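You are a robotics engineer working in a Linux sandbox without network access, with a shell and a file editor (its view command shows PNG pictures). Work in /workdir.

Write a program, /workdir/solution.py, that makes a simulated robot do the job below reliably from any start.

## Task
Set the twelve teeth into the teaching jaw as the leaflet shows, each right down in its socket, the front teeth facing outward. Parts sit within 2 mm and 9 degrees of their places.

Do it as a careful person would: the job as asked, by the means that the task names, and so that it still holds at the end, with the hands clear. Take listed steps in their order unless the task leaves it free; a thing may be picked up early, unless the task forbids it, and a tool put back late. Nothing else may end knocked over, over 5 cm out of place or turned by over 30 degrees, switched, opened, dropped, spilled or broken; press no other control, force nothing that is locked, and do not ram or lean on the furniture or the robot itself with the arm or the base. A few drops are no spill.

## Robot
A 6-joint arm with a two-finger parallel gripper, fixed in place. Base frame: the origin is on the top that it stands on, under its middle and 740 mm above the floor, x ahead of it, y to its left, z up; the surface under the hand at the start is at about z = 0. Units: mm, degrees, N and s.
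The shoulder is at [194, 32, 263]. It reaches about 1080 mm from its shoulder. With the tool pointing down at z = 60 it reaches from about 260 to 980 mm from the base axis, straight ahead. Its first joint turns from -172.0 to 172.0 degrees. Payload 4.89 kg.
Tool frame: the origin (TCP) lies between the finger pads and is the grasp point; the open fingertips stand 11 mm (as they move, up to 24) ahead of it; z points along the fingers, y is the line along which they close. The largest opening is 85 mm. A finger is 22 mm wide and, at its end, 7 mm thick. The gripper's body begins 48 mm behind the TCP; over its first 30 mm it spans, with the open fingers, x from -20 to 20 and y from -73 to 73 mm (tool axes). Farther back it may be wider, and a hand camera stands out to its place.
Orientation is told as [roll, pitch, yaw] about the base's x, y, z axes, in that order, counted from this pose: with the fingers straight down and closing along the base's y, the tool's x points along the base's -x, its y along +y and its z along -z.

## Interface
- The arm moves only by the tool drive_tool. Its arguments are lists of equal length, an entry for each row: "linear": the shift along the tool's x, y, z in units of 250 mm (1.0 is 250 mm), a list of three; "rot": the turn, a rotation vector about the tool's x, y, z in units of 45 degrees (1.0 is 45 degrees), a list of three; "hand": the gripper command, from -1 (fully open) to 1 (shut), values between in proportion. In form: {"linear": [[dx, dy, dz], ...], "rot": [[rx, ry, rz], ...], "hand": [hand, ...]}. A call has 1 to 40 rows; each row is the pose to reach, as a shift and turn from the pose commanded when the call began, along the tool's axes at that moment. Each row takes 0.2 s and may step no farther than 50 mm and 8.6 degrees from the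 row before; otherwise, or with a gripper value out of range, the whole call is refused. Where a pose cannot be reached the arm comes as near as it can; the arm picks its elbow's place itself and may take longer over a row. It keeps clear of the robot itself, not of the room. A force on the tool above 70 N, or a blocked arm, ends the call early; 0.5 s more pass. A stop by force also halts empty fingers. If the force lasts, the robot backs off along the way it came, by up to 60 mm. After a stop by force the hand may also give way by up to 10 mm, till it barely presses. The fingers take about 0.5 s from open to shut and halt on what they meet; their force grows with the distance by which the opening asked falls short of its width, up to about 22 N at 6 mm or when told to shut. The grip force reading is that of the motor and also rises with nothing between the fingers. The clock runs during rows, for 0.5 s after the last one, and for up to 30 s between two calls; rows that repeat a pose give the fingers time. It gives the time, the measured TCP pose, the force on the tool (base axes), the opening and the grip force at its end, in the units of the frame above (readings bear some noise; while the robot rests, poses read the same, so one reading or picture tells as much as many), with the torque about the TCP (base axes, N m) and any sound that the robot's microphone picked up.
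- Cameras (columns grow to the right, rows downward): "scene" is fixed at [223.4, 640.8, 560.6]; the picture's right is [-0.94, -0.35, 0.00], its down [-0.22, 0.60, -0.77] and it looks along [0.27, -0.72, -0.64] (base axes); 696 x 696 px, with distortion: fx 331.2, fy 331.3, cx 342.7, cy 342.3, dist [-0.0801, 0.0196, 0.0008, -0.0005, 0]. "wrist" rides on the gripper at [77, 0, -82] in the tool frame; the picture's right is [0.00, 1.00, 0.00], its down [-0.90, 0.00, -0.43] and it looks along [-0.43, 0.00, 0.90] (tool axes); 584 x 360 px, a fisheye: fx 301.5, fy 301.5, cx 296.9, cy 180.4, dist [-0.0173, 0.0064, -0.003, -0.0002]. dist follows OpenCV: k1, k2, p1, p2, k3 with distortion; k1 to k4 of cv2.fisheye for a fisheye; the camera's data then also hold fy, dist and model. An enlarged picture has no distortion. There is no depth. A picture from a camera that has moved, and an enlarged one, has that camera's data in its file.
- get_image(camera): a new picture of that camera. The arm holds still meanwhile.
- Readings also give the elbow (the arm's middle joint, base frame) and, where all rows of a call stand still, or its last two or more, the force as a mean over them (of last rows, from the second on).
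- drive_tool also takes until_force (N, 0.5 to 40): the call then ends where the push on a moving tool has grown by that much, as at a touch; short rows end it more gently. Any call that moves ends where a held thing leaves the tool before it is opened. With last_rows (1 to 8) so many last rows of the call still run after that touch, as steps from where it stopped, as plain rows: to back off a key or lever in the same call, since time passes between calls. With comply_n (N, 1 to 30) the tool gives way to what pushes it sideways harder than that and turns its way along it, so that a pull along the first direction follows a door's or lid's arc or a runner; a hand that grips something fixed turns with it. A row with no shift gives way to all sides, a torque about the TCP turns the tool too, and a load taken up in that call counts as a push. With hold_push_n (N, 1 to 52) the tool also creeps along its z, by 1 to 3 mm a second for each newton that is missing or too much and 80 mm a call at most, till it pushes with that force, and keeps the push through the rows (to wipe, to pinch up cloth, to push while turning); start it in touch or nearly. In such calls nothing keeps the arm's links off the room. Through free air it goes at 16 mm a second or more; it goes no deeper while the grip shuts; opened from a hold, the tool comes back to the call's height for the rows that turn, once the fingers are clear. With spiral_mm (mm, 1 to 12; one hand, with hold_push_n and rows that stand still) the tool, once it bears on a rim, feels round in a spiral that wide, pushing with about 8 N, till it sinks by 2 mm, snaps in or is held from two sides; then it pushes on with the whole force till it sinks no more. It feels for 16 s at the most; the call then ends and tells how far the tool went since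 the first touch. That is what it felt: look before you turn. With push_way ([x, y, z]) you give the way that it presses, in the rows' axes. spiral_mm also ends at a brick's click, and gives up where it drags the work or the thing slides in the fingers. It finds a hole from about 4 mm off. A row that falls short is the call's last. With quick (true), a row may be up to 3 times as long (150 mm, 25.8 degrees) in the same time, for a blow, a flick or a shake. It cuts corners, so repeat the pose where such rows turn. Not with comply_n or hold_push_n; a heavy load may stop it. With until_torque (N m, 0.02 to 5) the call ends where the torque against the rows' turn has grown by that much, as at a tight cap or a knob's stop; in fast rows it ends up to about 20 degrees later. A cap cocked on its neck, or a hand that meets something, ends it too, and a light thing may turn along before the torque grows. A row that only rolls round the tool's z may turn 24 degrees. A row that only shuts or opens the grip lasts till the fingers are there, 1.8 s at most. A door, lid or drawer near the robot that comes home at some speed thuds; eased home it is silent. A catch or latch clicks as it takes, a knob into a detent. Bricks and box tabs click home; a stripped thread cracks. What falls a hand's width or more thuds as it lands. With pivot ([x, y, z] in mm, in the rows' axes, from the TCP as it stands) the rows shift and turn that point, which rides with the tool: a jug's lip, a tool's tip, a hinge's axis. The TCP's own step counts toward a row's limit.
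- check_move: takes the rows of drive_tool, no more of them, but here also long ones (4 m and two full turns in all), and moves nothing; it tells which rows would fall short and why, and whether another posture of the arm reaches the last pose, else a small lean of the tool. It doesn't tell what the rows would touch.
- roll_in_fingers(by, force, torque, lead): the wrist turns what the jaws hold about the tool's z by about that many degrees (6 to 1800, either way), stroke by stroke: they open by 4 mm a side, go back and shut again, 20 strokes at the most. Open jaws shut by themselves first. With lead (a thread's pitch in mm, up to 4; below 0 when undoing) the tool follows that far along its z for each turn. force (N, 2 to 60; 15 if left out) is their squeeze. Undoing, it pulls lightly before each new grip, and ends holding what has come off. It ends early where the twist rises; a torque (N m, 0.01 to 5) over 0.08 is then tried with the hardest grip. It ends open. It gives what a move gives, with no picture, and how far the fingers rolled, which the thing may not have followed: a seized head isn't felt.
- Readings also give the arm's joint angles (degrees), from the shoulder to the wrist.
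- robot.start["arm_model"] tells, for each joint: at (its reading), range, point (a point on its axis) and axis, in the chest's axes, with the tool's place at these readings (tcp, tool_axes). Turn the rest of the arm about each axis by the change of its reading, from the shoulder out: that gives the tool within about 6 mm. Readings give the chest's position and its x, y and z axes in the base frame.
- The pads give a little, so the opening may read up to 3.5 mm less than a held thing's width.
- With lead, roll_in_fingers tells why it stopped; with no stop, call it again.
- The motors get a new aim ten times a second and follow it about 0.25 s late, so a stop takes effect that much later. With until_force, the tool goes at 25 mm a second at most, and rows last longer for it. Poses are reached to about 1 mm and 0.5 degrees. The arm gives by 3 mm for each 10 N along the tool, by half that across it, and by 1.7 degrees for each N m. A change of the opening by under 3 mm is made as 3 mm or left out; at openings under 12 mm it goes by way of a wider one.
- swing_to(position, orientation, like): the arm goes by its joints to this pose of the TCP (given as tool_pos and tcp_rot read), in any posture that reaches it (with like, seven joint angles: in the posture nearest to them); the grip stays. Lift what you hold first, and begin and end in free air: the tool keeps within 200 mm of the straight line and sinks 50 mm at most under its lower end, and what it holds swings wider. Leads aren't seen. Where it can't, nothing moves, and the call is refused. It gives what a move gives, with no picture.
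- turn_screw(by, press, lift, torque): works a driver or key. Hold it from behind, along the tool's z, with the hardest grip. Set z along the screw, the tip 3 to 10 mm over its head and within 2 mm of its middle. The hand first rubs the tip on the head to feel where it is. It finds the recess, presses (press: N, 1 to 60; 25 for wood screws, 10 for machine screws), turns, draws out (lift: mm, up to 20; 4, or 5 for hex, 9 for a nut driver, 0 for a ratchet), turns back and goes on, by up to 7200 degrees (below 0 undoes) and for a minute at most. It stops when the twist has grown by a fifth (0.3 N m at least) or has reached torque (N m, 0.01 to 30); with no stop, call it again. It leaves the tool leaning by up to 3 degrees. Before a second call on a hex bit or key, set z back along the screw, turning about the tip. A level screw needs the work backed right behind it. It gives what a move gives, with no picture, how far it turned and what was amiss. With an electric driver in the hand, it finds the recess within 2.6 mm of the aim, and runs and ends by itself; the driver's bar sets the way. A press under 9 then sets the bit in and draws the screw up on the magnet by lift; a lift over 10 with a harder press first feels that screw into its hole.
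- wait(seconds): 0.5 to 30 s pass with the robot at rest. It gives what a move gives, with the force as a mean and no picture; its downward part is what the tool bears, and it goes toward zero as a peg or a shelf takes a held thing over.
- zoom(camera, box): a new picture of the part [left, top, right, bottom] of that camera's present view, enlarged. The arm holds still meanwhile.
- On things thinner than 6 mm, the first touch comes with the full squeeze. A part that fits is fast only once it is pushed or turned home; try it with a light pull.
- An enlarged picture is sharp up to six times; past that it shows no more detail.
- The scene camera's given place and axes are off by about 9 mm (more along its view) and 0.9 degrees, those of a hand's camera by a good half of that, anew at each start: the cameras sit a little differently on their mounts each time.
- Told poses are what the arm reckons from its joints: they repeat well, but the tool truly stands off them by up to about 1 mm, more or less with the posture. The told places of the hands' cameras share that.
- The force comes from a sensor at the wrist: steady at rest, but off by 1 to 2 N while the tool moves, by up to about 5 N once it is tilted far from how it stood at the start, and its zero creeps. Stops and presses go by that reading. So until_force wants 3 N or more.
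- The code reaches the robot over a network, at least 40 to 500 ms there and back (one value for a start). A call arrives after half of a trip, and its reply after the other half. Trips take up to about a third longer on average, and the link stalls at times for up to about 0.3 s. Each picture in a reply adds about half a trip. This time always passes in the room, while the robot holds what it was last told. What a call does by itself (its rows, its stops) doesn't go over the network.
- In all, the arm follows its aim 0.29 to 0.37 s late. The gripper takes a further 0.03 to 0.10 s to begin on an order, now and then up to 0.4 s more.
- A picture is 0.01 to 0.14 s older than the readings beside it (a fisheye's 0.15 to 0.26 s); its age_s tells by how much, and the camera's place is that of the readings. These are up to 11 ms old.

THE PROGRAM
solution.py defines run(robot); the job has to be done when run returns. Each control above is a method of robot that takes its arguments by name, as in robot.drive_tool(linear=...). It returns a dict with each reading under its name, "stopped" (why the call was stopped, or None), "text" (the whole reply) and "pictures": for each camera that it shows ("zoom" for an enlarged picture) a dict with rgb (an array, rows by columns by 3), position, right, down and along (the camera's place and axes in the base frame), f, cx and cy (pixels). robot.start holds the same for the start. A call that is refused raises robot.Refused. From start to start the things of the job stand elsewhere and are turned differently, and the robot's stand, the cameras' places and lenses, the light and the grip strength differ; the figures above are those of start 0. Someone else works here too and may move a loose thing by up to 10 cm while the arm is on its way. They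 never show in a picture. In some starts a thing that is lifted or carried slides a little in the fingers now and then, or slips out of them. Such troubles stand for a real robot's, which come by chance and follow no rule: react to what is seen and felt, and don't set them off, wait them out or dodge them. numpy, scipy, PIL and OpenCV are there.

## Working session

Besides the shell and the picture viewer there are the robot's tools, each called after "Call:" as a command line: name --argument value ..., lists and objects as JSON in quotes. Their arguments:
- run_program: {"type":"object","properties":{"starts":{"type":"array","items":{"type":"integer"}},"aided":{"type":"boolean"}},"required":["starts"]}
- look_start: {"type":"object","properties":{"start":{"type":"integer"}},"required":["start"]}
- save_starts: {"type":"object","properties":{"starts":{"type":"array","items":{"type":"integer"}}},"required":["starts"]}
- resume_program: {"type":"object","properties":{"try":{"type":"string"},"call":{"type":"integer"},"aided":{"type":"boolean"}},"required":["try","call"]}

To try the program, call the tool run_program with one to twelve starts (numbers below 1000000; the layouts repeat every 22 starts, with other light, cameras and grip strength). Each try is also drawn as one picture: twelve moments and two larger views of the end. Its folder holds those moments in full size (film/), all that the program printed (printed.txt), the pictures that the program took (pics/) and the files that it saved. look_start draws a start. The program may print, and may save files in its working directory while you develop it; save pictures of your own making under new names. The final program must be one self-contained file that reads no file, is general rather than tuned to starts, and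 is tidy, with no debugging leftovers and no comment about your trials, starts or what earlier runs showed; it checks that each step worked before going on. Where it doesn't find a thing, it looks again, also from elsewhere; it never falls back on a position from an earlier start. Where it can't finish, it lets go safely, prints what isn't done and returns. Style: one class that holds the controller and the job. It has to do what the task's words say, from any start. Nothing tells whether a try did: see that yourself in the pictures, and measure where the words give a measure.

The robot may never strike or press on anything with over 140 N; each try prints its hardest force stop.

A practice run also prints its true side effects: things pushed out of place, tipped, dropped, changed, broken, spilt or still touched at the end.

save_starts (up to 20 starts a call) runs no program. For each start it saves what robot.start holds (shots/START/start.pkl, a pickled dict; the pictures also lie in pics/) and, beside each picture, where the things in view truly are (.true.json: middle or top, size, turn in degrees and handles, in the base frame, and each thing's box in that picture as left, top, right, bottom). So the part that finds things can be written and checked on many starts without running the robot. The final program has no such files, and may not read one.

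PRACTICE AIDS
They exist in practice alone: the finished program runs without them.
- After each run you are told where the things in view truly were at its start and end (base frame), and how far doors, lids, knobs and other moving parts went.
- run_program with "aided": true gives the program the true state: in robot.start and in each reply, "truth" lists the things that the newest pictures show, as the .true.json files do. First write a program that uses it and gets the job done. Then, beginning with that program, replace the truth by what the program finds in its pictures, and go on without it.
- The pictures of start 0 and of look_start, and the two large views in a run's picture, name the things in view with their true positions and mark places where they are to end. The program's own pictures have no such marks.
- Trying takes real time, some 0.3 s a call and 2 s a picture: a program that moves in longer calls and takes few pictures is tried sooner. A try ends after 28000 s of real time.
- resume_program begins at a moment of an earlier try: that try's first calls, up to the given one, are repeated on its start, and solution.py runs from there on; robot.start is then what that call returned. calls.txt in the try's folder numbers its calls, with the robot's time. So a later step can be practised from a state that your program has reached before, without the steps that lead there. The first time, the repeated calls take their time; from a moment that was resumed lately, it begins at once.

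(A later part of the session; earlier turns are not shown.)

```bash
cd /workdir && cat src/a_geometry.py
```

```text
"""Sets twelve model teeth into a teaching jaw, in the order of its leaflet.

The hand camera is calibrated on the jaw's sockets. Each tooth's kind and pose come from fitting
its outline in several pictures. A tooth goes straight into its socket where one grip suits both
places; otherwise it is first stood in a hole of the tooth board, or laid down in the open.

Poses are 4 x 4 matrices, lengths are in mm and angles in degrees.
"""
import itertools
import math
from functools import lru_cache, partial
from types import SimpleNamespace as Record

import cv2
import numpy as np
from scipy.optimize import least_squares
from scipy.spatial import ConvexHull
from scipy.spatial.transform import Rotation

UP = np.array([0.0, 0.0, 1.0])
LOOKING_DOWN = np.array([[0.0, 1, 0, 0], [1, 0, 0, 0], [0, 0, -1, 0], [0, 0, 0, 1]])

# A tooth's frame: the origin is at the root's tip, z runs to the crown and -y is its outer face.
# root: half widths at the outer and inner face, half depth. keyed: it fits one way round only.
# lying: its tilt when it lies on a level top, and rolls: the turns about its axis in which it stays so.
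# crown: (z, half width, y of the outer face, y of the inner face) for each level.
TEETH = {
    'molar': Record(
        root=(11.7, 11.7, 11.2), keyed=False, lying=81, rolls=(0, 90, 180, 270),
        crown=[(20, 12.25, -11.6, 11.6), (23.4, 14.3, -14, 14), (27.4, 15.6, -15, 15),
               (32.3, 16.15, -15.2, 15.2), (36.4, 15.95, -14.7, 14.7), (38.4, 15.1, -13.8, 13.8),
               (42.7, 11.6, -10.9, 10.9)]),
    'premolar': Record(
        root=(5.93, 5.93, 8.13), keyed=False, lying=81, rolls=(0, 90, 180, 270),
        crown=[(20, 6.55, -8.7, 8.7), (23.5, 8, -10.65, 10.65), (27.6, 9.25, -11.35, 11.35),
               (33.7, 10.2, -11.6, 11.6), (37.7, 10.05, -11, 11), (39.7, 9.35, -10, 10),
               (43, 5, -8.45, 8.45), (44.3, 1.9, -8, 8)]),
    'canine': Record(
        root=(6.23, 3.97, 8.29), keyed=True, lying=81, rolls=(-7, 90, 187, 270),
        crown=[(20.2, 7.05, -8.7, 8.75), (23.4, 8.35, -9.9, 10.2), (27.6, 9.15, -10.45, 10.7),
               (34.4, 9.9, -9.9, 10.15), (41.5, 9.75, -8.1, 6.35), (46.1, 7.3, -6.3, 3.35),
               (51.9, 2.65, -3.5, 0), (52.5, 1.55, -2.8, -0.65)]),
    'incisor': Record(
        root=(5.05, 2.85, 6.8), keyed=True, lying=83.5, rolls=(-7, 187, 270),
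        crown=[(20.4, 5.45, -7.35, 7.3), (23.1, 6.35, -8.1, 8.3), (26.8, 7, -8.5, 8.6),
               (32.3, 7.75, -7.95, 8.15), (37.8, 8.2, -6.9, 4.55), (43, 8.3, -5.45, 1.15),
               (46.8, 8.2, -4.05, -1.25)]),
}
ROOT_TAPER = [(0, 0.49), (5, 0.81), (10.2, 1), (20.1, 1)]
TOOTH_MIDDLE = (0, 0, 25)

# The jaw's frame lies in the top of the gum, with the front teeth towards -y. Its right half:
# kind, x, y, turn, width of the mouth at the outer and inner side, its length, half width of gum.
ARCH = [('molar', 67.44, 27.86, 73.9, 26.9, 26.9, 25.9, 18),
        ('premolar', 58.56, -0.09, 70.6, 15.3, 15.3, 19.9, 16),
        ('premolar', 50.06, -21.83, 66.3, 15.3, 15.3, 19.9, 15.5),
        ('canine', 39.56, -42.34, 58.5, 17.2, 11.4, 19.9, 14.5),
        ('incisor', 9.71, -68.44, 12.9, 13.8, 8.9, 16.9, 13),
        ('incisor', 26.56, -58.97, 43.1, 13.8, 8.9, 16.9, 13)]
BUILT_IN_MOLAR = (76.0, 60.3, 76.0)
JAW_BASE = [(0, -96), (60, -69), (108, 55), (95, 91)]
JAW_MIDDLE, GUM_HEIGHT, SOCKET_DEPTH = (0, -15, 6), 50, 20

# The board's frame lies in the table top, with the leaflet towards +y.
BOARD, HOLDER, HOLDER_X = (330, 110, 12), (88, 62, 28), 225
HOLE_SIZES = {'molar': (25.3, 24.3), 'premolar': (13.8, 18.3),
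              'canine': (15.6, 18.3), 'incisor': (12.3, 15.3)}
HOLE_PLACES = {'molar': [(-167, -35), (283, 35)],
               'premolar': [(-225, -35), (167, -35), (167, 35), (225, 35)],
               'canine': [(225, -35), (283, -35)],
               'incisor': [(-283, -35), (-283, 35), (-225, 35), (-167, 35)]}
WORK_AREA = ((-310, 0, 310), (-130, 130))

# The table's frame is much like the board's. Walls stand beyond its edges at +y and -x.
TABLE, WALL_Y, WALL_X = (650, 400), 413, 775

# The leaflet's frame lies in the middle of its lower front edge.
LEAFLET_WIDTH, LEAFLET_SECTION = 420, [(0, 0), (131, 270), (195, 0)]

SHOULDER = np.array([60.0, 0.0, 263.0])
UPPER_ARM, FOREARM, WRIST_SIDE, WRIST_LINK, HAND_LENGTH = 425, 392, 134, 100, 242
JOINT_RANGE = np.array([(-167, 167), (-60, 105), (12, 156), (-60, 265), (14, 166), (-172, 172)])
PLINTH = ((-125, 153), (-225, 135), (68, 101))
MAST, MAST_RADIUS = (-90, -160), 43
FULL_OPENING = 85.2
TRAVEL_HEIGHT = 90
LEAST_ROOM, TIGHT_ROOM, AMPLE_ROOM, SOCKET_PLAY = 0.1, 1.0, 3.0, 1.8
STAGE_COST = 12
TOLERANCE, WELL_SEATED, IN_SOCKET = (1.9, 8.5), (1.25, 5.5), (6, 18)
STEEPEST = 64
SLACK = 3
EDGE_BIAS, NEAREST = 0.1, 40
ROOT, CROWN, NECK, PLAIN = range(4)
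SCATTER = np.random.default_rng(0).normal(size=(150, 6)) * np.linspace(10, 45, 150)[:, None]


def frame(shift=(0, 0, 0), turn=(0, 0, 0)):
    """The pose with this origin and rotation vector."""
    pose = np.eye(4)
    pose[:3, :3] = cv2.Rodrigues(np.radians(np.array(turn, float)))[0]
    pose[:3, 3] = shift
    return pose


def flat(x, y, z=0.0, yaw=0.0):
    return frame((x, y, z), (0, 0, yaw))


def from_axes(y, z, origin):
    pose = np.eye(4)
    pose[:3] = np.column_stack([np.cross(y, z), y, z, origin])
    return pose


def shifted(pose, by):
    pose = pose.copy()
    pose[:3, 3] += by
    return pose


def inverse(pose):
    return np.linalg.inv(pose)


def place(pose, points):
    return np.asarray(points, float) @ pose[:3, :3].T + pose[:3, 3]


def turn_of(pose):
    return Rotation.from_matrix(pose[:3, :3]).as_rotvec(degrees=True)


def length(vector):
    return np.linalg.norm(vector, axis=-1)


def unit(vector):
    return np.asarray(vector, float) / (length(vector)[..., None] + 1e-12)


def angle(a, b):
    return math.degrees(math.acos(np.clip(unit(a) @ unit(b), -1, 1)))


def gap(a, b, point=(0, 0, 0)):
    """How far two poses are apart at a point of their frame, and by what angle."""
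    cosine = ((a[:3, :3] * b[:3, :3]).sum() - 1) / 2
    return length(place(a, point) - place(b, point)), math.degrees(math.acos(np.clip(cosine, -1, 1)))


def within(a, b, limits):
    """Whether two poses of a tooth differ by less than a distance and an angle."""
    return all(np.less(gap(a, b, TOOTH_MIDDLE), limits))


def between(a, b, step):
    """The poses on the straight way from a to b, without a."""
    distance, turn = gap(a, b)
    count = max(1, math.ceil(max(distance / step, turn / 7.5)))
    swing = turn_of(inverse(a) @ b)
    return [shifted(a @ frame(turn=swing * part), (b[:3, 3] - a[:3, 3]) * part)
            for part in np.arange(1, count + 1) / count]


def ramp(value, low, high):
    return np.clip((value - low) / (high - low), 0, 1)


DIRECTIONS = np.unique(np.round(unit(np.array(
    [d for d in itertools.product(range(-2, 3), repeat=3) if any(d)])), 6), axis=0)


def solid(corners, pale=False):
    """A convex body: its faces tell what it hides, its many bounds how far off a point is."""
    corners = np.array(corners, float)
    faces = DIRECTIONS
    if len(corners) < 20:
        faces = np.unique(np.round(ConvexHull(corners).equations[:, :3], 6), axis=0)
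    faces, bounds = (np.column_stack([normals, -(corners @ normals.T).max(0)])
                     for normals in (faces, np.unique(np.vstack([faces, DIRECTIONS]), axis=0)))
    centre = (corners.min(0) + corners.max(0)) / 2
    return Record(corners=corners, faces=faces, bounds=bounds, centre=centre,
                  radius=length(corners - centre).max(), pale=pale)


def block(x, y, z, pale=False):
    return solid(list(itertools.product(x, y, z)), pale)


def moved(solids, pose, give=0.0):
    """The solids at a pose; `give` is how far they may be pushed aside."""
    back = inverse(pose)
    return [Record(corners=place(pose, s.corners), faces=s.faces @ back, bounds=s.bounds @ back + (0, 0, 0, give),
                   centre=place(pose, s.centre), radius=s.radius, pale=s.pale) for s in solids]


def clearance(balls, solids, enough=25.0):
    """The least distance from balls (x, y, z, radius) to the solids, up to `enough`."""
    least = enough
    low, high = balls[:, :3].min(0), balls[:, :3].max(0)
    widest = balls[:, 3].max()
    for body in solids:
        if length(body.centre - np.clip(body.centre, low, high)) > body.radius + widest + least:
            continue
        near = balls[length(balls[:, :3] - body.centre) - balls[:, 3] < body.radius + least]
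        for planes in (body.faces[:8], body.bounds):
            distance = (near[:, :3] @ planes[:, :3].T + planes[:, 3]).max(1) - near[:, 3]
            near = near[distance < least]
        least = distance.min(initial=least)
    return least


def hidden(eye, points, solids):
    """Which points have a solid between them and the eye."""
    rays = points - eye
    reach = length(rays)
    result = np.zeros(len(points), bool)
    for body in solids:
        offset = body.centre - eye
        near = offset @ offset - (rays @ offset / reach) ** 2 < body.radius ** 2
        if near.any():
            rate = rays[near] @ body.faces[:, :3].T
            rate[rate == 0] = 1e-9
            cross = -(body.faces[:, :3] @ eye + body.faces[:, 3]) / rate
            enter = np.where(rate < 0, cross, 0).max(1).clip(0)
            leave = np.where(rate > 0, cross, 1).min(1)
            result[near] |= enter < np.minimum(leave, 1 - 1.0 / reach[near])
    return result


def balls_at(points, radius=0.0):
    points = np.reshape(points, (-1, 3))
    return np.column_stack([points, np.full(len(points), radius)])


def rod(start, end, radius):
    count = math.ceil(length(np.subtract(end, start)) / (0.8 * radius)) + 1
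    return balls_at(np.linspace(start, end, count), radius)


def carried(pose, balls):
    return np.column_stack([place(pose, balls[:, :3]), balls[:, 3]])


def lowest(balls):
    return (balls[:, 2] - balls[:, 3]).min()


def headroom(point, solids):
    """How much room a hand has around and over a point."""
    return clearance(np.vstack([balls_at(point + z * UP, 0.6 * z) for z in (0, 220, 450)]), solids, 65)


def rim(corners, z, spacing=2.0):
    """Points along the sides of a level polygon, each with its side's direction."""
    rows = []
    for start, end in zip(corners, np.roll(corners, -1, axis=0)):
        side = length(end - start)
        for part in np.linspace(1.5 / side, 1 - 1.5 / side, max(3, int(side / spacing))):
            rows.append([*(start + (end - start) * part), z, *unit(end - start), 0])
    return np.array(rows)


def either_way(kind, pose):
    """The poses in which a tooth of this kind fits a socket."""
    return [pose] if TEETH[kind].keyed else [pose, pose @ flat(0, 0, 0, 180)]


def along(corners, step):
    """The poses on the straight ways through these corners, without the first."""
    return [pose for a, b in zip(corners, corners[1:]) for pose in between(a, b, step)]


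def rectangle(half_x, half_y, x=0.0, y=0.0):
    return np.array([(-1, -1), (1, -1), (1, 1), (-1, 1)]) * (half_x, half_y) + (x, y)


@lru_cache(None)
def tooth_shape(kind):
    """A tooth as two convex point sets, root and crown."""
    outer, inner, depth = TEETH[kind].root
    root = np.array([(side * width * scale, y * scale, z) for z, scale in ROOT_TAPER
                     for width, y in ((outer, -depth), (inner, depth)) for side in (-1, 1)])
    around = np.linspace(0, 2 * np.pi, 32, endpoint=False)
    u, v = (np.sign(t) * abs(t) ** 0.69 for t in (np.cos(around), np.sin(around)))
    crown = np.vstack([np.column_stack([width * u, (back + front + (back - front) * v) / 2, z + 0 * u])
                       for z, width, front, back in TEETH[kind].crown])
    return Record(parts=(root, crown), points=np.vstack([root, crown]),
                  solids=[solid(root, True), solid(crown, True)],
                  balls=balls_at(np.vstack([root, crown[::2]])))


@lru_cache(None)
def jaw_shape():
    sockets, gum = [], []
    for (rank, (kind, x, y, yaw, outer, inner, size, width)), side in itertools.product(enumerate(ARCH), (1, -1)):
        top = flat(side * x, y, 0, side * yaw)
        mouth = place(top, np.array([(-outer, -size, 0), (outer, -size, 0),
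                                     (inner, size, 0), (-inner, size, 0)]) / 2)[:, :2]
        sockets.append(Record(kind=kind, rank=rank, pose=shifted(top, -SOCKET_DEPTH * UP), mouth=mouth,
                              rim=rim(mouth, 0)))
        gum += moved([block((-outer / 2 - 5, outer / 2 + 5), (-width, width), (-SOCKET_DEPTH, 0))], top)
    x, y, yaw = BUILT_IN_MOLAR
    molars = []
    for side in (1, -1):
        top = flat(side * x, y, 0, side * yaw)
        gum += moved([block((-23, 23), (-19, 19), (-SOCKET_DEPTH, 0))], top)
        molars.append(shifted(top, -SOCKET_DEPTH * UP))
    base = solid([(side * x, y, z) for x, y in JAW_BASE for side in (1, -1)
                  for z in (BOARD[2] - GUM_HEIGHT, -SOCKET_DEPTH)], True)
    crowns = [moved(tooth_shape('molar').solids[1:], pose)[0] for pose in molars]
    return Record(sockets=sockets, gum=gum, molars=molars, solids=gum + crowns + [base])


@lru_cache(None)
def board_shape():
    holes = [Record(kind=kind, pose=flat(x, y, BOARD[2]),
                    rim=rim(rectangle(*np.divide(HOLE_SIZES[kind], 2), x, y), HOLDER[2]))
             for kind, places in HOLE_PLACES.items() for x, y in places]
    holders = [block((x - HOLDER[0], x + HOLDER[0]), (-HOLDER[1], HOLDER[1]), (BOARD[2], HOLDER[2]))
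               for x in (-HOLDER_X, HOLDER_X)]
    plate = block((-BOARD[0], BOARD[0]), (-BOARD[1], BOARD[1]), (0, BOARD[2]))
    table = block((-900, 900), (-600, 600), (-100, 0))
    return Record(holes=holes, rims=np.vstack([hole.rim for hole in holes]), solids=holders + [plate, table])


def wall_shape():
    return [block((-1500, 1500), (WALL_Y, 900), (-100, 1500)), block((-1200, -WALL_X), (-1500, 900), (-100, 1500))]


def stand_shape():
    """The mast, the arm's pedestal and the plinth."""
    posts = [solid([place(flat(*centre, z, yaw), (radius, 0, 0)) for yaw in range(0, 360, 45) for z in (100, top)])
             for centre, radius, top in ((MAST, MAST_RADIUS, 1200), (SHOULDER[:2], 72, 250))]
    return posts + [block(*PLINTH)]


def leaflet_shape():
    return solid([(side * LEAFLET_WIDTH / 2, y, z) for y, z in LEAFLET_SECTION for side in (1, -1)], True)


def leaflet_rim():
    """The lower edge of the leaflet's face and the lower half of its sides."""
    corners = [(side * LEAFLET_WIDTH / 2, *np.multiply(LEAFLET_SECTION[1], part))
               for side, part in ((1, 0.5), (1, 0), (-1, 0), (-1, 0.5))]
    return np.array([[*point, *unit(np.subtract(end, start))] for start, end in zip(corners, corners[1:])
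                     for point in rod(start, end, 5)[1:-1, :3]])


def fingertip(opening):
    """How far the fingertips stand ahead of the TCP."""
    return np.interp(opening, (0, 21, 34, 43, 64, 85), (24.2, 24, 23.2, 22.1, 17.6, 10.9))


@lru_cache(None)
def hand_shape(opening):
    """The hand in the tool's frame: balls for clearance, solids for what it hides."""
    tip, half = fingertip(opening), opening / 2
    pad = itertools.product(np.linspace(-11, 11, 9), (half, half + 3.3, half + 6.6),
                            tip - np.array([0, 2.5, 5, 8, 11, 15, 20, 26, 32, 38]))
    back = itertools.product((-7.5, -2.5, 2.5, 7.5), (half + 10, half + 13.5),
                             tip - np.array([6.5, 10, 14, 19, 25, 31, 37]))
    joint, heel = (half + 7.5, tip - 45), (half + 28, tip - 53)
    knuckle = (58 + 0.11 * opening, -66 - 0.28 * opening)
    links = [rod((x, *start), (x, *end), 8) for x, (start, end) in
             [(side * 12, (joint, (13, -79))) for side in (-1, 1)] +
             [(side * 6, pair) for side in (-1, 1) for pair in ((joint, heel), (heel, knuckle))]]
    finger = np.vstack([balls_at(list(pad)), balls_at(list(back)), *links,
                        rod((0, *knuckle), (0, 30, -88), 14), rod((0, 0, -68), (0, 22, -72), 21),
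                        rod((-43, 8, -102), (-43, 8, -125), 18), balls_at((84, 6, -103), 24)])
    body = [rod((0, 0, -118), (0, 0, -150), 42), rod((30, 0, -135), (70, 0, -120), 15)]
    solids = [block((-width, width), (side * near, side * far), z) for side in (-1, 1)
              for width, near, far, z in ((11.3, half - 0.3, half + 7, (tip - 38, tip + 0.3)),
                                          (8, half + 6, half + 14, (tip - 45, tip - 6)),
                                          (20, half, half + 38, (-60, tip - 37)))]
    return Record(balls=np.vstack([finger, finger * (1, -1, 1, 1), *body]), solids=solids)


@lru_cache(None)
def hand_outline():
    """Few balls that stand for the open hand."""
    balls = hand_shape(85).balls
    return np.vstack([balls[balls[:, 3] > 10], rod((0, -45, 0), (0, 45, 0), 20)])


def joints_for(tool):
    """The six joint angles for a tool pose with the elbow up, or None if it is out of reach."""
    x, z = tool[:3, 0], tool[:3, 2]
    wx, wy, wz = tool[:3, 3] - HAND_LENGTH * z - SHOULDER
    if math.hypot(wx, wy) < WRIST_SIDE + 25:
        return None
    base = math.atan2(wy, wx) - math.asin(WRIST_SIDE / math.hypot(wx, wy))
    c, s = math.cos(base), math.sin(base)
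    lean = math.atan2(-z[0] * c - z[1] * s, -z[2])
    out = wx * c + wy * s - WRIST_LINK * math.cos(lean)
    up = wz + WRIST_LINK * math.sin(lean)
    cosine = (out ** 2 + up ** 2 - UPPER_ARM ** 2 - FOREARM ** 2) / (2 * UPPER_ARM * FOREARM)
    if abs(cosine) > 1:
        return None
    elbow = math.acos(cosine)
    shoulder = math.atan2(out, up) - math.atan2(FOREARM * math.sin(elbow), UPPER_ARM + FOREARM * cosine)
    link = np.array([c * math.cos(lean), s * math.cos(lean), -math.sin(lean)])
    return np.degrees([base, shoulder, elbow, shoulder + elbow - lean,
                       math.acos(max(-1, min(1, z[1] * c - z[0] * s))),
                       math.atan2(link @ tool[:3, 1], -link @ x)])


def joint_slack(joints):
    """How far joint angles are from the ends of their ranges."""
    if joints is None:
        return -math.inf
    return min((joints - JOINT_RANGE[:, 0]).min(), (JOINT_RANGE[:, 1] - joints).min())


def arm_at(joints):
    """The tool pose at these joint angles, and the arm's joints and axes on the way there."""
    base, shoulder, elbow, wrist, swing, roll = np.radians(joints)
    out = np.array([math.cos(base), math.sin(base), 0])
    side = np.array([-out[1], out[0], 0])
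    lean = shoulder + elbow - wrist
    link = out * math.cos(lean) - UP * math.sin(lean)
    z = side * math.cos(swing) - (out * math.sin(lean) + UP * math.cos(lean)) * math.sin(swing)
    at_elbow = SHOULDER + UPPER_ARM * (out * math.sin(shoulder) + UP * math.cos(shoulder))
    at_wrist = at_elbow + FOREARM * (out * math.sin(shoulder + elbow) + UP * math.cos(shoulder + elbow))
    at_hand = at_wrist + WRIST_SIDE * side + WRIST_LINK * link
    y = link * math.sin(roll) - np.cross(z, link) * math.cos(roll)
    return Record(tool=from_axes(y, z, at_hand + HAND_LENGTH * z), elbow=at_elbow, wrist=at_wrist,
                  hand=at_hand, side=side, link=link, z=z)


def arm_balls(joints):
    """The arm as balls: its upper arm, its forearm, its wrist, and the forearm's end beyond the wrist."""
    arm = arm_at(joints)
    side = arm.side
    upper_arm = [rod(SHOULDER, SHOULDER + 145 * side, 64), rod(SHOULDER + 138 * side, arm.elbow + 138 * side, 52),
                 balls_at(SHOULDER + 150 * side, 80), balls_at(arm.elbow + 170 * side, 86)]
    forearm = [rod(arm.elbow, arm.elbow + 145 * side, 62), rod(arm.elbow, arm.wrist, 46)]
    wrist = [rod(arm.wrist - 10 * side, arm.wrist + WRIST_SIDE * side, 46),
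             rod(arm.hand - (WRIST_LINK + 15) * arm.link, arm.hand, 46),
             rod(arm.hand - 15 * arm.z, arm.hand + 100 * arm.z, 45)]
    end = balls_at(arm.wrist + 36 * unit(arm.wrist - arm.elbow), 50)
    return np.vstack(upper_arm), np.vstack(forearm), np.vstack(wrist), end


def arm_solids(joints):
    return [solid(ball[:3] + (ball[3] + 12) * DIRECTIONS) for ball in np.vstack(arm_balls(joints))]


def joint_steps(first, last):
    return list(np.linspace(first, last, int(abs(last - first).max() / 5) + 2)[1:])


def swing(start, end, straight=False):
    """The poses on the way between two poses with the joints turning evenly, or None.

    On a straight way the tool turns likewise, but its origin keeps to the line.
    """
    first, last = joints_for(start), joints_for(end)
    if first is None or last is None:
        return None
    corners = np.array([arm_at(joints).tool for joints in joint_steps(first, last)])
    if straight:
        corners[:, :3, 3] = np.linspace(start[:3, 3], end[:3, 3], len(corners) + 1)[1:]
    return along([start, *corners], 42)


def detour(start, end, free):
    """A winding way through free poses, or None. It grows from both ends towards poses scattered around them."""
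    if joints_for(start) is None or joints_for(end) is None:
        return None
    trees = [[start]], [[end]]
    for scatter, (near, other) in zip(SCATTER, itertools.cycle(itertools.product((start, end), repeat=2))):
        aim = arm_at(joints_for(near) + scatter).tool
        aim[:3, 3] = 0.75 * near[:3, 3] + 0.25 * other[:3, 3] + (scatter[0], scatter[1], 2 * abs(scatter[2]))
        if not free(aim):
            continue
        for tree in trees:
            path = min(tree, key=lambda path: length(joints_for(path[-1]) - joints_for(aim)))
            tree.append(path + list(itertools.takewhile(free, swing(path[-1], aim, True))))
        for there, back in ((trees[0][-1], trees[1][-1]), (trees[0][-1], [end]), ([start], trees[1][-1])):
            across = swing(there[-1], back[-1], True)
            if all(map(free, across[3::6] + across)):
                return there[1:] + across + back[-2::-1]
    return None


def ball_gap(these, those):
    return (length(these[:, None, :3] - those[:, :3]) - these[:, None, 3] - those[:, 3]).min()


def pinches(kind):
    """Lines along which the fingers can close on a tooth: direction, points touched, and a cost."""
    shape = tooth_shape(kind)
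    rolls = sorted({*range(0, 180, 15), *(roll % 180 for roll in TEETH[kind].rolls)})
    lines = [(flat(0, 0, 0, roll)[:3, 1], shape.points, {0: 0, 90: 14}.get(roll, 18)) for roll in rolls]
    lines += [(unit((x, y, 6)), shape.points, 25) for x, y in ((0, 0), (1, 0), (-1, 0), (0, 1), (0, -1))]
    lines += [(axis, shape.parts[0], 15) for axis in np.eye(3)[int(TEETH[kind].keyed):2]]
    for line, points, cost in lines:
        for axis in (unit(line + rise * UP) for rise in (0, 0.05, -0.05, 0.03, -0.03)):
            ends = np.array([np.average(points, 0, np.exp(side * points @ axis / 0.15)) for side in (1, -1)])
            skew = angle(ends[0] - ends[1], axis)
            if skew < 22:
                yield Record(axis=axis, ends=ends, width=np.ptp(points @ axis), cost=cost + skew * (cost > 0),
                             by_root=points is shape.parts[0])
                break


@lru_cache(None)
def grips(kind):
    """Ways to hold a tooth: the tool's poses in the tooth's frame, widths, fingertip corners and costs."""
    rows = []
    for pinch, slant in itertools.product(pinches(kind), range(-170, 181, 10)):
        straight = -UP if abs(pinch.axis[2]) < 0.5 else unit(np.cross(pinch.axis, (0, 1, 0)))
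        inward = place(frame(turn=pinch.axis * slant), straight)
        tip = fingertip(pinch.width)
        pads = np.array(list(itertools.product((-11, 11), (-pinch.width / 2 - 6.6, pinch.width / 2 + 6.6),
                                               (tip, tip - 38))))
        for side in (1, -1):
            middle = from_axes(side * pinch.axis, inward, pinch.ends.mean(0))
            spread = abs(place(inverse(middle), pinch.ends[0]))
            root_hidden = middle[2, 0] > 0.25
            for bite, offset in itertools.product((12, 9.5, 7, 4.5, 3), (0, -2, 2, -5, 5, -7, 7)):
                pose = shifted(middle, middle[:3, :3] @ (offset, 0, bite + spread[2] - tip))
                corners, edge = place(pose, pads), 11 - abs(offset) - spread[0]
                if edge > 3 and not (pinch.by_root and corners[:, 2].max() > SOCKET_DEPTH - 0.4):
                    rows.append((pose, pinch.width, corners[::2], pinch.cost + 0.1 * min(abs(slant), 90) +
                                 10 * root_hidden + 50 / bite + 50 / edge))
    return Record(**dict(zip(('poses', 'widths', 'tips', 'costs'), map(np.array, zip(*rows)))))


@lru_cache(None)
def stances():
    """Tool poses, from upright to leaning well over, with the shut fingertips at the origin and little below them."""
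    tools = [flat(0, 0, 0, azimuth) @ frame(turn=(0, tilt, 0)) @ LOOKING_DOWN @ flat(0, 0, -fingertip(0), roll)
             for tilt, step in ((0, 30), (15, 30), (30, 30), (45, 15), (57, 10), (68, 10))
             for azimuth in range(0, 360, step) for roll in range(0, 360 if tilt else 1, 90)]
    return [tool for tool in tools if lowest(carried(tool, hand_shape(0).balls)) > -15]


def tilt_of(tools):
    """How far tools lean from pointing straight down."""
    return np.degrees(np.arccos(np.clip(-tools[..., 2, 2], -1, 1)))


def resemble(tools, other):
    """Which of the tool poses are much like the other."""
    return (length(tools[:, :3, 3] - other[:3, 3]) < 8) & (abs(tools - other)[:, :3, :3].max((1, 2)) < 0.25)


def resting_turns(kind):
    """A tooth standing, lying on its sides and lying on its faces, each with the least cost of going on."""
    lying = frame(turn=(0, TEETH[kind].lying, 0))
    return [(np.eye(4), 10)] + [(lying @ flat(0, 0, 0, roll), 63 if roll % 180 == 90 else 45)
                                for roll in TEETH[kind].rolls]


def grounded(kind, pose):
    """A tooth's pose shifted so that it touches the ground, with its middle over the origin."""
    return shifted(pose, -np.append(place(pose, TOOTH_MIDDLE)[:2], place(pose, tooth_shape(kind).points)[:, 2].min()))


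def seat_at(pose, depth, cost=0, short=0, socket=None):
    """A place to set a tooth, so deep in a hole. It is let go `short` of the floor, and slides the rest."""
    return Record(pose=shifted(pose, short * UP), depth=max(0, depth - short), cost=cost, short=short, socket=socket)
```

```bash
cd /workdir && sed -n 1,480p src/c_job.py
```

```text
class ToothSetter:
    """The controller and the job. A step that doesn't work raises RuntimeError."""

    def __init__(self, robot):
        self.robot = robot
        self.reading = robot.start
        self.tool = read_pose(robot.start)
        self.opening = FULL_OPENING
        self.lens = robot.start['pictures']['wrist']
        self.mount = inverse(self.tool) @ camera_pose(self.lens)
        self.mount_error = np.eye(4)
        self.white = np.ones(3)
        self.board = self.jaw = self.leaflet = self.table = None
        self.stand = stand_shape()
        self.furniture, self.tall, self.card = self.stand, self.stand[:1], []
        self.jaw_solids = []
        self.safe_height = LEAFLET_SECTION[1][1] + 40
        self.teeth = []
        self.held = None
        self.failed_grips, self.nudges, self.laid_out = [], [], []

    # What is known of the room

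    def set_room(self, board, leaflet, table):
        self.board, self.leaflet, self.table = board, leaflet, table
        self.card = moved([leaflet_shape()], leaflet, -1)
        self.tall = self.stand[:1] + moved(wall_shape(), table) + self.card
        self.furniture = self.stand + moved(board_shape().solids, board) + moved(wall_shape(), table, -45) + self.card

    def set_jaw(self, pose):
        self.jaw, self.jaw_solids = pose, moved(jaw_shape().solids, pose)
        for tooth in self.teeth:
            if tooth.socket:
                self.set_tooth(tooth, pose @ tooth.in_jaw)

    def set_tooth(self, tooth, pose):
        """Notes a tooth's pose and, if it is the right way round in a socket of its kind, its home there."""
        tooth.pose, tooth.in_jaw = pose, inverse(self.jaw) @ pose
        tooth.socket, tooth.home = next((
            (socket, home) for socket in jaw_shape().sockets if socket.kind == tooth.kind
            for home in either_way(tooth.kind, self.jaw @ socket.pose) if within(pose, home, IN_SOCKET)), (None, None))
        tooth.solids = moved(tooth_shape(tooth.kind).solids, pose, SOCKET_PLAY if tooth.socket else 0)

    def solids(self, without=None):
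        teeth = [tooth for tooth in self.teeth if tooth is not without]
        return [body for tooth in teeth for body in tooth.solids] + self.jaw_solids + self.furniture

    def inland(self, point):
        """How far a point is from the table's edge."""
        return (TABLE - abs(place(inverse(self.table), point)[:2])).min()

    def hand_balls(self, tool):
        """The hand as it is now, and what it holds, at a pose of the tool."""
        balls = hand_shape(round(self.reading['opening'])).balls
        if self.held:
            balls = np.vstack([balls, carried(self.held.in_tool, tooth_shape(self.held.kind).balls)])
        return carried(tool, balls)

    def arm_slack(self, tool):
        """Positive if the arm can take this pose, well clear of all things and of itself."""
        joints = joints_for(tool)
        if joints is None:
            return -math.inf
        upper_arm, forearm, wrist, end = arm_balls(joints)
        hand, lower_arm = carried(tool, hand_outline()), np.vstack([forearm, wrist, end])
        things = self.solids() if lowest(lower_arm) < self.safe_height + 20 else self.furniture
        return min(joint_slack(joints), ball_gap(np.vstack([hand, wrist]), upper_arm) - 9, ball_gap(hand, forearm) - 7,
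                   clearance(upper_arm, self.tall) - 5, clearance(lower_arm, things) - 15)

    def air_slack(self, tool):
        """Positive if the hand, too, is in free air at this pose."""
        balls = self.hand_balls(tool)
        return min(lowest(balls) - self.safe_height, clearance(balls, self.furniture) - 10, self.arm_slack(tool))

    # Moving

    def drive(self, poses, opening=None, **options):
        """Moves through the poses. Gives the reason if the robot stopped on the way."""
        if opening is not None:
            self.opening = min(opening, FULL_OPENING)
        hand = 1 - 2 * self.opening / FULL_OPENING
        for first in range(0, len(poses), 20):
            part = between(self.tool, poses[first], 45) + poses[first + 1:first + 20]
            self.reading = self.robot.drive_tool(**rows_for(self.tool, part), hand=[hand] * len(part), **options)
            self.tool = read_pose(self.reading)
            if 'blocked' in str(self.reading['stopped']):
                raise RuntimeError('the arm was blocked')
            if self.reading['stopped']:
                return self.reading['stopped']
            if gap(self.tool, part[-1])[0] > 20:
                return 'it fell short'
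        return None

    def route(self, goal):
        """A way through free air to the goal, as low and direct as it can be, or None."""
        least = min(0, self.air_slack(self.tool) - 0.5, self.air_slack(goal) - 0.5)

        def free(pose):
            return self.air_slack(pose) > least

        for height, straight in itertools.product((0, 140, 180, 250, 340), (True, False)):
            up, over = (shifted(pose, max(0, height - pose[2, 3]) * UP) for pose in (self.tool, goal))
            across = swing(up, over, straight)
            way = across and between(self.tool, up, 30) + across + between(over, goal, 30)
            if way and all(map(free, way[3::6] + way)):
                break
        else:
            way = detour(self.tool, goal, free)
        return way and way + [goal, goal]

    def follow(self, way):
        stop = self.drive(way)
        if stop:
            raise RuntimeError(f'the arm stopped on its way: {stop}')

    def travel(self, goal):
        way = self.route(goal)
        if way is None:
            raise RuntimeError('there is no free way for the arm')
        self.follow(way)

    # Seeing

    def zoom(self, camera, box):
        picture = self.robot.zoom(camera=camera, box=[int(edge) for edge in box])['pictures']['zoom']
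        told = camera_pose(picture)
        view = Record(told=told, camera=told, f=picture['f'], centre=np.array([picture['cx'], picture['cy']]),
                      colour=cv2.GaussianBlur(np.float32(picture['rgb']) / 255, (0, 0), 0.8), hand=[])
        add_layers(view, self.white)
        return view

    def picture(self, target, half):
        """An enlarged picture from the hand camera that shows `half` mm on each side of the target."""
        local = place(inverse(self.tool @ self.mount @ self.mount_error), target)
        f, size = self.lens['f'], np.array(self.lens['rgb'].shape[1::-1])
        middle = unit(local[:2]) * f * math.radians(angle(local, UP)) + (self.lens['cx'], self.lens['cy'])
        reach = np.clip(f * math.atan(half / length(local)), size[0] / 12, size[1] / 2)
        middle = np.clip(middle, reach, size - reach)
        view = self.zoom('wrist', [*(middle - reach), *(middle + reach)])
        view.camera = view.told @ self.mount_error
        view.hand = moved(hand_shape(round(self.reading['opening'])).solids, self.tool)
        return view

    def outlooks(self, target, distance, lean, earlier, solids):
        """Tool poses for picturing the target, best first: from a clear side, and unlike the earlier views."""
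        solids = [body for body in solids if length(body.centre - target) < body.radius + distance]
        glaring = [body for body in solids if body.pale]
        marks = target + np.vstack([np.eye(3), -np.eye(3)]) * (12, 12, 6)
        now, options = joints_for(self.tool), []
        for slope, azimuth in itertools.product((0, 15, 30, 42, 55) if lean else (0, 15), range(0, 360, 20)):
            camera = flat(*target, azimuth) @ frame(turn=(0, -slope, 0)) @ LOOKING_DOWN @ frame((0, 0, -distance))
            eye, ray = camera[:3, 3], camera[:3, 2]
            cost = (abs(slope - lean) * (1 if lean else 5) + 120 * hidden(eye, marks, solids).mean() +
                    30 * hidden(eye, marks + 70 * ray, glaring).mean() +
                    sum(max(0, 70 - angle(ray, view.camera[:3, 2])) ** 2 / 50 for view in earlier))
            for roll in (0, 60, -60, 120, -120) if slope else (0,):
                rolled = camera @ flat(0, 0, 0, roll)
                tool = rolled @ inverse(self.mount @ self.mount_error)
                joints = joints_for(tool)
                if joint_slack(joints) > SLACK:
                    effort = 0 if now is None else abs(joints - now).max()
                    sameness = sum(180 - angle(rolled[:3, 1], view.camera[:3, 1]) for view in earlier)
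                    options.append((cost + 0.1 * (abs(roll) + sameness) + 0.04 * effort, tool))
        return [tool for _, tool in sorted(options, key=lambda option: option[0])]

    def look(self, target, half, distance, lean, earlier=(), without=None):
        """Pictures the target from about this distance, with the line of sight leaning about as asked."""
        for farther in (1, 1.3, 0.8, 1.7):
            tools = self.outlooks(target, distance * farther, lean, earlier, self.solids(without))
            for tool in itertools.islice((tool for tool in tools if self.air_slack(tool) > SLACK), 12):
                way = self.route(tool)
                if way:
                    self.follow(way)
                    if distance > 300 and not self.held and self.opening < FULL_OPENING:
                        self.set_opening(FULL_OPENING)
                    return self.picture(target, half)
        raise RuntimeError('the hand camera cannot be brought into place')

    def survey(self, spots, lean=0, half=195, distance=400):
        """Views of those spots that the hand camera can be brought over."""
        views = []
        for spot in spots:
            view = self.attempt(self.look, spot, half, distance, lean, views[-1:] if lean else ())
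            if view:
                views.append(view)
        return views

    # Finding the board, the leaflet and the jaw

    def whole_view(self, camera):
        """All that a camera shows, with the robot itself left out."""
        height, width = self.robot.start['pictures'][camera]['rgb'].shape[:2]
        view = self.zoom(camera, (0, 0, width, height))
        joints = np.delete(self.reading['joint angles'], 2)
        view.hand = moved(hand_shape(85).solids, self.tool) + arm_solids(joints) + self.stand
        return view

    def glances(self):
        """Wide views that need no travel: the scene camera's, and the hand camera's as the hand turns."""
        yield [self.whole_view('scene')]
        views = []
        for goal in [self.tool @ flat(0, 0, 0, turn) for turn in range(0, 360, 60)]:
            way = swing(self.tool, goal)
            if way and min(map(self.arm_slack, way)) > 0:
                self.follow(way + [goal])
            views.append(self.whole_view('wrist'))
        yield views

    def wide_views(self):
        first = self.look(self.board[:3, 3], 360, 540, 0)
        return [first, self.look(self.board[:3, 3], 360, 540, 0, [first])]

    def find_things(self):
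        """Finds board, leaflet and jaw, and calibrates the hand camera. Gives views of the work area."""
        self.follow(between(self.tool, shifted(self.tool, (self.safe_height + 70 - self.tool[2, 3]) * UP), 30))
        for _ in filter(self.place_board, self.glances()):
            for _ in range(4):
                aim, wide = self.board, self.attempt(self.wide_views)
                if wide and self.place_board(wide) and gap(aim, self.board)[0] < 80 and self.calibrate_from(wide):
                    return self.refine_room(wide)
        raise RuntimeError('the board with the jaw was not found')

    def place_board(self, views, level=0.0):
        """Finds the board. Its two ends look the same: the leaflet beside it tells which way round it lies."""
        rough, likeness = match_board(views, flat(450, 0, level), (600, 800), 8, range(0, 180, 4))
        board, _ = match_board(views, rough, 48, 3, range(-5, 6))
        board, leaflet, score = max(((way, *match_leaflet(views, way @ flat(0, 210), (240, 90), range(-15, 16)))
                                     for way in (board, board @ flat(0, 0, 0, 180))), key=lambda match: match[2])
        found = likeness > 0.22 and score > 0.3
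        if found:
            self.set_room(board, leaflet, board)
        return found

    def calibrate_from(self, wide):
        """Calibrates on the jaw that the wide views show, then places the board anew by them."""
        jaw, score = max((match_jaw([view], shifted(self.board, GUM_HEIGHT * UP), 330, 3, range(0, 360, 5))
                          for view in wide), key=lambda match: match[1])
        self.set_jaw(jaw)
        self.safe_height = TRAVEL_HEIGHT + 10
        if score < 0.15 or not self.calibrate():
            return False
        for view in wide:
            view.camera = view.told @ self.mount_error
            add_layers(view, self.white)
        level = self.jaw[2, 3] - GUM_HEIGHT
        self.safe_height = level + TRAVEL_HEIGHT
        return self.place_board(wide, level)

    def jaw_outline(self, view, pose):
        """The rims of the empty sockets and the outlines of the teeth that stand in the jaw."""
        seated = [tooth for tooth in self.teeth if tooth.socket]
        parts = [rim_outline(socket.rim, view, pose) for socket in jaw_shape().sockets
                 if not any(tooth.socket is socket for tooth in seated)]
        for tooth in seated:
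            points, normals, roles = tooth_outline(tooth.kind, view, pose @ tooth.in_jaw, 4)
            crown = roles != ROOT
            parts.append((place(tooth.in_jaw, points[crown]), normals[crown], roles[crown]))
        return tuple(np.concatenate(column) for column in zip(*parts))

    def calibrate(self):
        """Finds how the hand camera sits on its mount, and the jaw's pose, from views of the sockets."""
        taken, views, poses = [], [], []
        for distance, lean in ((270, 15), (200, 30), (270, 42), (200, 42), (330, 30), (270, 42), (210, 15)):
            view = self.attempt(self.look, place(self.jaw, JAW_MIDDLE), 105, distance, lean, taken[-3:])
            if not view:
                continue
            taken.append(view)
            starts = [match_jaw([view], shifted(self.jaw, rise * UP), 36, 1, range(-8, 9))[0]
                      for rise in range(-28, 29, 8)]
            fit = max((align(self.jaw_outline, start, [view], [], (4, 3, 2, 1.4, 1), (10, 10, 15, 1.5, 1.5, 3))
                       for start in starts), key=lambda fit: fit.score)
            if fit.score > 0.7:
                views.append(view)
                poses.append(fit.pose)
        if len(views) < 5:
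            return False
        for _ in range(3):
            error, jaw, miss = solve_mount(views, poses, np.eye(4), self.jaw)
            for view in views:
                view.camera = view.told @ error
            solids = moved(jaw_shape().solids[-3:], jaw)
            poses = [align(self.jaw_outline, jaw, [view], solids, (2, 1.4, 1), (2, 2, 3, 0.5, 0.5, 1)).pose
                     for view in views]
        if miss > 0.6:
            return False
        self.mount_error = error
        self.set_jaw(jaw)
        tops = np.array([place(jaw @ pose, (x, y, 40)) for pose in jaw_shape().molars
                         for x in (-6, 0, 6) for y in (-6, 0, 6)])
        self.white = np.median(np.vstack([
            sample(view.colour, project(view, tops)[0][None])[0][
                in_picture(view, project(view, tops)[0]) & ~hidden(view.camera[:3, 3], tops, view.hand)]
            for view in views]), axis=0)
        return True

    def refine_room(self, wide):
        """Places leaflet, table and walls by their edges, and the board by its holes. Gives the closer views."""
        solids = self.stand + self.jaw_solids
        leaflet = fit_leaflet(wide, solids, self.leaflet)
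        self.set_room(self.board, leaflet, self.table)
        corners = self.survey(self.spots((-450, 450), (-180, 160)), half=360, distance=540)
        table = fit_rim(rim(rectangle(*TABLE), 0, 12), [self.table], wide + corners, self.stand + self.card,
                        (90, 60, 35, 20, 12))
        self.set_room(self.board, leaflet, table)
        views = self.survey(self.spots(*WORK_AREA))
        self.set_room(fit_rim(board_shape().rims, [self.board], views, solids, (5, 3, 2, 1.4), 'colour'),
                      fit_rim(leaflet_rim(), [leaflet], views, solids, (6, 4, 3)), table)
        self.note('room')
        return views

    def check_room(self):
        """Looks whether board, leaflet or jaw have been moved, and if so places them anew."""
        wide = self.wide_views()
        board, score = match_board(wide, self.board, 120, 3, range(-30, 31))
        rough, _ = match_leaflet(wide, self.leaflet, 110, range(-30, 31))
        leaflet = fit_leaflet(wide, self.stand + self.jaw_solids, self.leaflet, rough)
        if score > 0.2 and not (within(board, self.board, (7, 1.5)) and within(leaflet, self.leaflet, (7, 1.5))):
            self.set_room(board, leaflet, self.table)
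            self.refine_room(wide)
        if not self.check_jaw(self.look(place(self.jaw, JAW_MIDDLE), 105, 270, 15)):
            self.find_jaw()

    # Finding the teeth

    def known_patches(self):
        """The solids that could be taken for a tooth that isn't known yet."""
        return [body for body in self.solids() if body.pale] + self.stand

    def clues(self, views):
        """Places on the table where the views show something like an unknown tooth, clearest first."""
        found = []
        for view, (layer, least) in itertools.product(views, (('tooth', 3.5), ('root', 2.5))):
            level = self.board[2, 3] + 25
            known = self.known_patches() if layer == 'tooth' else [
                body for tooth in self.teeth for body in tooth.solids] + self.card
            depth = thickness(view, layer, known, on_level(view, view.centre, level))
            count, labels = cv2.connectedComponents(np.uint8(depth > least))
            for label in range(1, count):
                patch = np.where(labels == label, depth, 0)
                _, deepest, _, pixel = cv2.minMaxLoc(patch)
                point = on_level(view, np.array(pixel), level)
                if deepest < 24 and self.inland(point) > 45:
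                    found.append((min(deepest, 8) - 0.01 * length(point[:2] - view.camera[:2, 3]), point))
        return [point for _, point in sorted(found, key=lambda clue: -clue[0])]

    def inspect(self, point):
        """Looks closely at a place and adds the tooth that is there. Gives it, or None."""
        levels = self.board[2, 3] + np.arange(6, 76, 2)
        known, solids, views, fit = self.known_patches(), self.solids(), [], None
        for lean in (15, 42, 42, 55, 30):
            views.append(self.look(point, 55, 200, lean, views))
            crown, depth = thickest(views, 'tooth', known, point, 24, levels if views[1:] else point[2:])
            root, root_depth = thickest(views, 'root', [], point, 40, levels)
            if depth < 2.5 and root_depth < 2:
                return None
            if depth >= 2.5:
                point = crown
            if len(views) < 3:
                continue
            guesses = [(crown, UP)]
            if root_depth > 1 and length(crown - root) > 3 and angle(crown - root, UP) > 20:
                guesses.append((crown, unit(crown - root)))
            fit = identify(views, solids, guesses)
            if fit.score < 0.5 and root_depth > 2:
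                axes = [UP] + [flat(0, 0, 0, yaw)[:3, 0] for yaw in range(0, 360, 30)]
                fit = max(fit, identify(views, solids, [(root + 20 * axis, axis) for axis in axes], 'colour'),
                          key=lambda fit: fit.score)
            if fit.score > 0.55 and fit.lead > 0.06:
                break
        if fit.score < 0.5:
            return None
        core = rod(*place(fit.pose, [(0, 0, 8), (0, 0, 36)]), 2)
        for other in [other for other in self.teeth if clearance(core, other.solids) < 0]:
            if fit_tooth(other.kind, other.pose, views, self.solids(other), (2, 1), [0.2] * 6).score > 0.5:
                return None
            self.forget(other)
        tooth = Record(kind=fit.kind, straightened=0)
        self.note('found', fit.kind, fit.score, fit.lead, len(views), pose=fit.pose)
        self.set_tooth(tooth, fit.pose)
        self.teeth.append(tooth)
        return tooth

    def follow_clues(self, views):
        tried = []
        while len(self.teeth) < len(jaw_shape().sockets) and len(tried) < 30:
            fresh = [point for point in self.clues(views) if all(length(point - old) > 15 for old in tried)]
            if not fresh:
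                return
            tried.append(fresh[0])
            self.attempt(self.inspect, fresh[0])

    def search(self, views):
        """Forgets teeth that have gone from the views, and adds new ones."""
        for tooth in [tooth for tooth in self.teeth if not tooth.socket]:
            crown = place(tooth.pose, [(0, 0, 30)])
            signs = [sample(view.tooth, project(view, crown)[0][None])[0, 0] for view in views
                     if in_picture(view, project(view, crown)[0], 15)[0]
                     and not hidden(view.camera[:3, 3], crown, self.solids(tooth) + view.hand)[0]]
            if signs and max(signs) < 0.2:
                self.forget(tooth)
        self.follow_clues(views)

    def spots(self, xs, ys):
        """Points of the table, given in the board's frame, that are well within reach."""
        points = [place(self.board, (x, y, 15)) for row, y in enumerate(ys) for x in xs[::(-1) ** row]]
        return [point for point in points if 130 < length((point - SHOULDER)[:2]) < 1050]

    def find_teeth(self, near=None):
        """Searches ever more widely until all teeth are known."""
        rounds = [([] if near is None else [near], 0), (self.spots(*WORK_AREA), 0),
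                  ([self.jaw[:3, 3]] * 2, 30), (self.spots((-470, -160, 160, 470), (-240, 0, 240)), 25)]
        for spots, lean in rounds:
            if spots and len(self.teeth) < len(jaw_shape().sockets):
                self.search(self.survey(spots, lean))

    def forget(self, tooth):
        self.teeth = [other for other in self.teeth if other is not tooth]

    # Planning

    def way_up(self, tool, balls, solids, load=None):
        """The corners of a clear way from a low pose up into free air, and the room that it leaves.

        A load first goes straight up, as far as a socket is deep.
        """
        room = clearance(carried(tool, balls), solids, AMPLE_ROOM)
        if room >= LEAST_ROOM:
            room = min(room, (self.arm_slack(tool) + SLACK) / 2)
        if room < LEAST_ROOM:
            return None
        lifted = shifted(tool, (0 if load is None else SOCKET_DEPTH + 3) * UP)
        everything = balls if load is None else np.vstack([balls, load])
        best = None
        for back in (0, 45, 100):
            out = lifted @ frame((0, 0, -back))
            rise = max(0, self.safe_height + SLACK - lowest(carried(out, everything)))
            tops = (shifted(out, (rise + more) * UP) for more in (0, 25, 60))
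            top = next((top for top in tops if clearance(carried(top, everything), self.furniture) > 14), None)
            if top is None or self.arm_slack(top) < SLACK:
                continue
            swept = ([carried(pose, balls) for pose in between(tool, lifted, 6)] +
                     [carried(pose, everything) for pose in along([lifted, out, top], 7)])
            left = clearance(np.vstack(swept), solids, room)
            if left >= LEAST_ROOM and (best is None or left > best.room):
                best = Record(corners=[tool, lifted, out, top], room=left)
            if left > room - 0.3:
                break
        return best

    def passage(self, kind, pose, grip, width, solids, margins):
        """The ways by which the open hand, and the hand with the tooth, come to and leave a tooth's pose."""
        tool, shape = pose @ grip, tooth_shape(kind)
        solids = [body for body in solids if length(body.centre - tool[:3, 3]) < body.radius + 300]
        loaded = self.way_up(tool, hand_shape(round(width)).balls, solids, carried(inverse(grip), shape.balls))
        if loaded is None:
            return None
        options = []
        for extra, margin in enumerate(margins):
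            empty = self.way_up(tool, hand_shape(round(width + margin)).balls, solids + moved(shape.solids, pose, 1))
            if empty:
                room = min(empty.room, loaded.room)
                options.append(Record(empty=empty.corners, loaded=loaded.corners, opening=width + margin,
                                      cost=5 * (AMPLE_ROOM - room) + 90 * max(0, TIGHT_ROOM - room) + 2 * extra))
                if empty.room >= loaded.room:
                    break
        return min(options, key=lambda option: option.cost, default=None)

    def socket_seats(self, kind):
        """The seats that come next for this kind. The middle incisors go first, to leave the fingers room."""
        empty = [socket for socket in self.empty_sockets() if socket.kind == kind]
        return [seat_at(pose, SOCKET_DEPTH, socket=socket)
                for socket in empty if socket.rank == empty[0].rank
                for pose in either_way(kind, self.jaw @ socket.pose)]

    def hole_seats(self, kind, without=None):
        poses = [self.board @ hole.pose for hole in board_shape().holes if hole.kind == kind]
        others = [body for body in self.solids(without) if body.pale]
        return [seat_at(pose @ flat(0, 0, 0, turn), HOLDER[2] - BOARD[2], STAGE_COST + 10 + short, short)
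                for pose in poses for turn in (0, 180) for short in (0, 5)
                if clearance(rod(place(pose, (0, 0, 20)), place(pose, (0, 0, 50)), 16), others) > 3]
```

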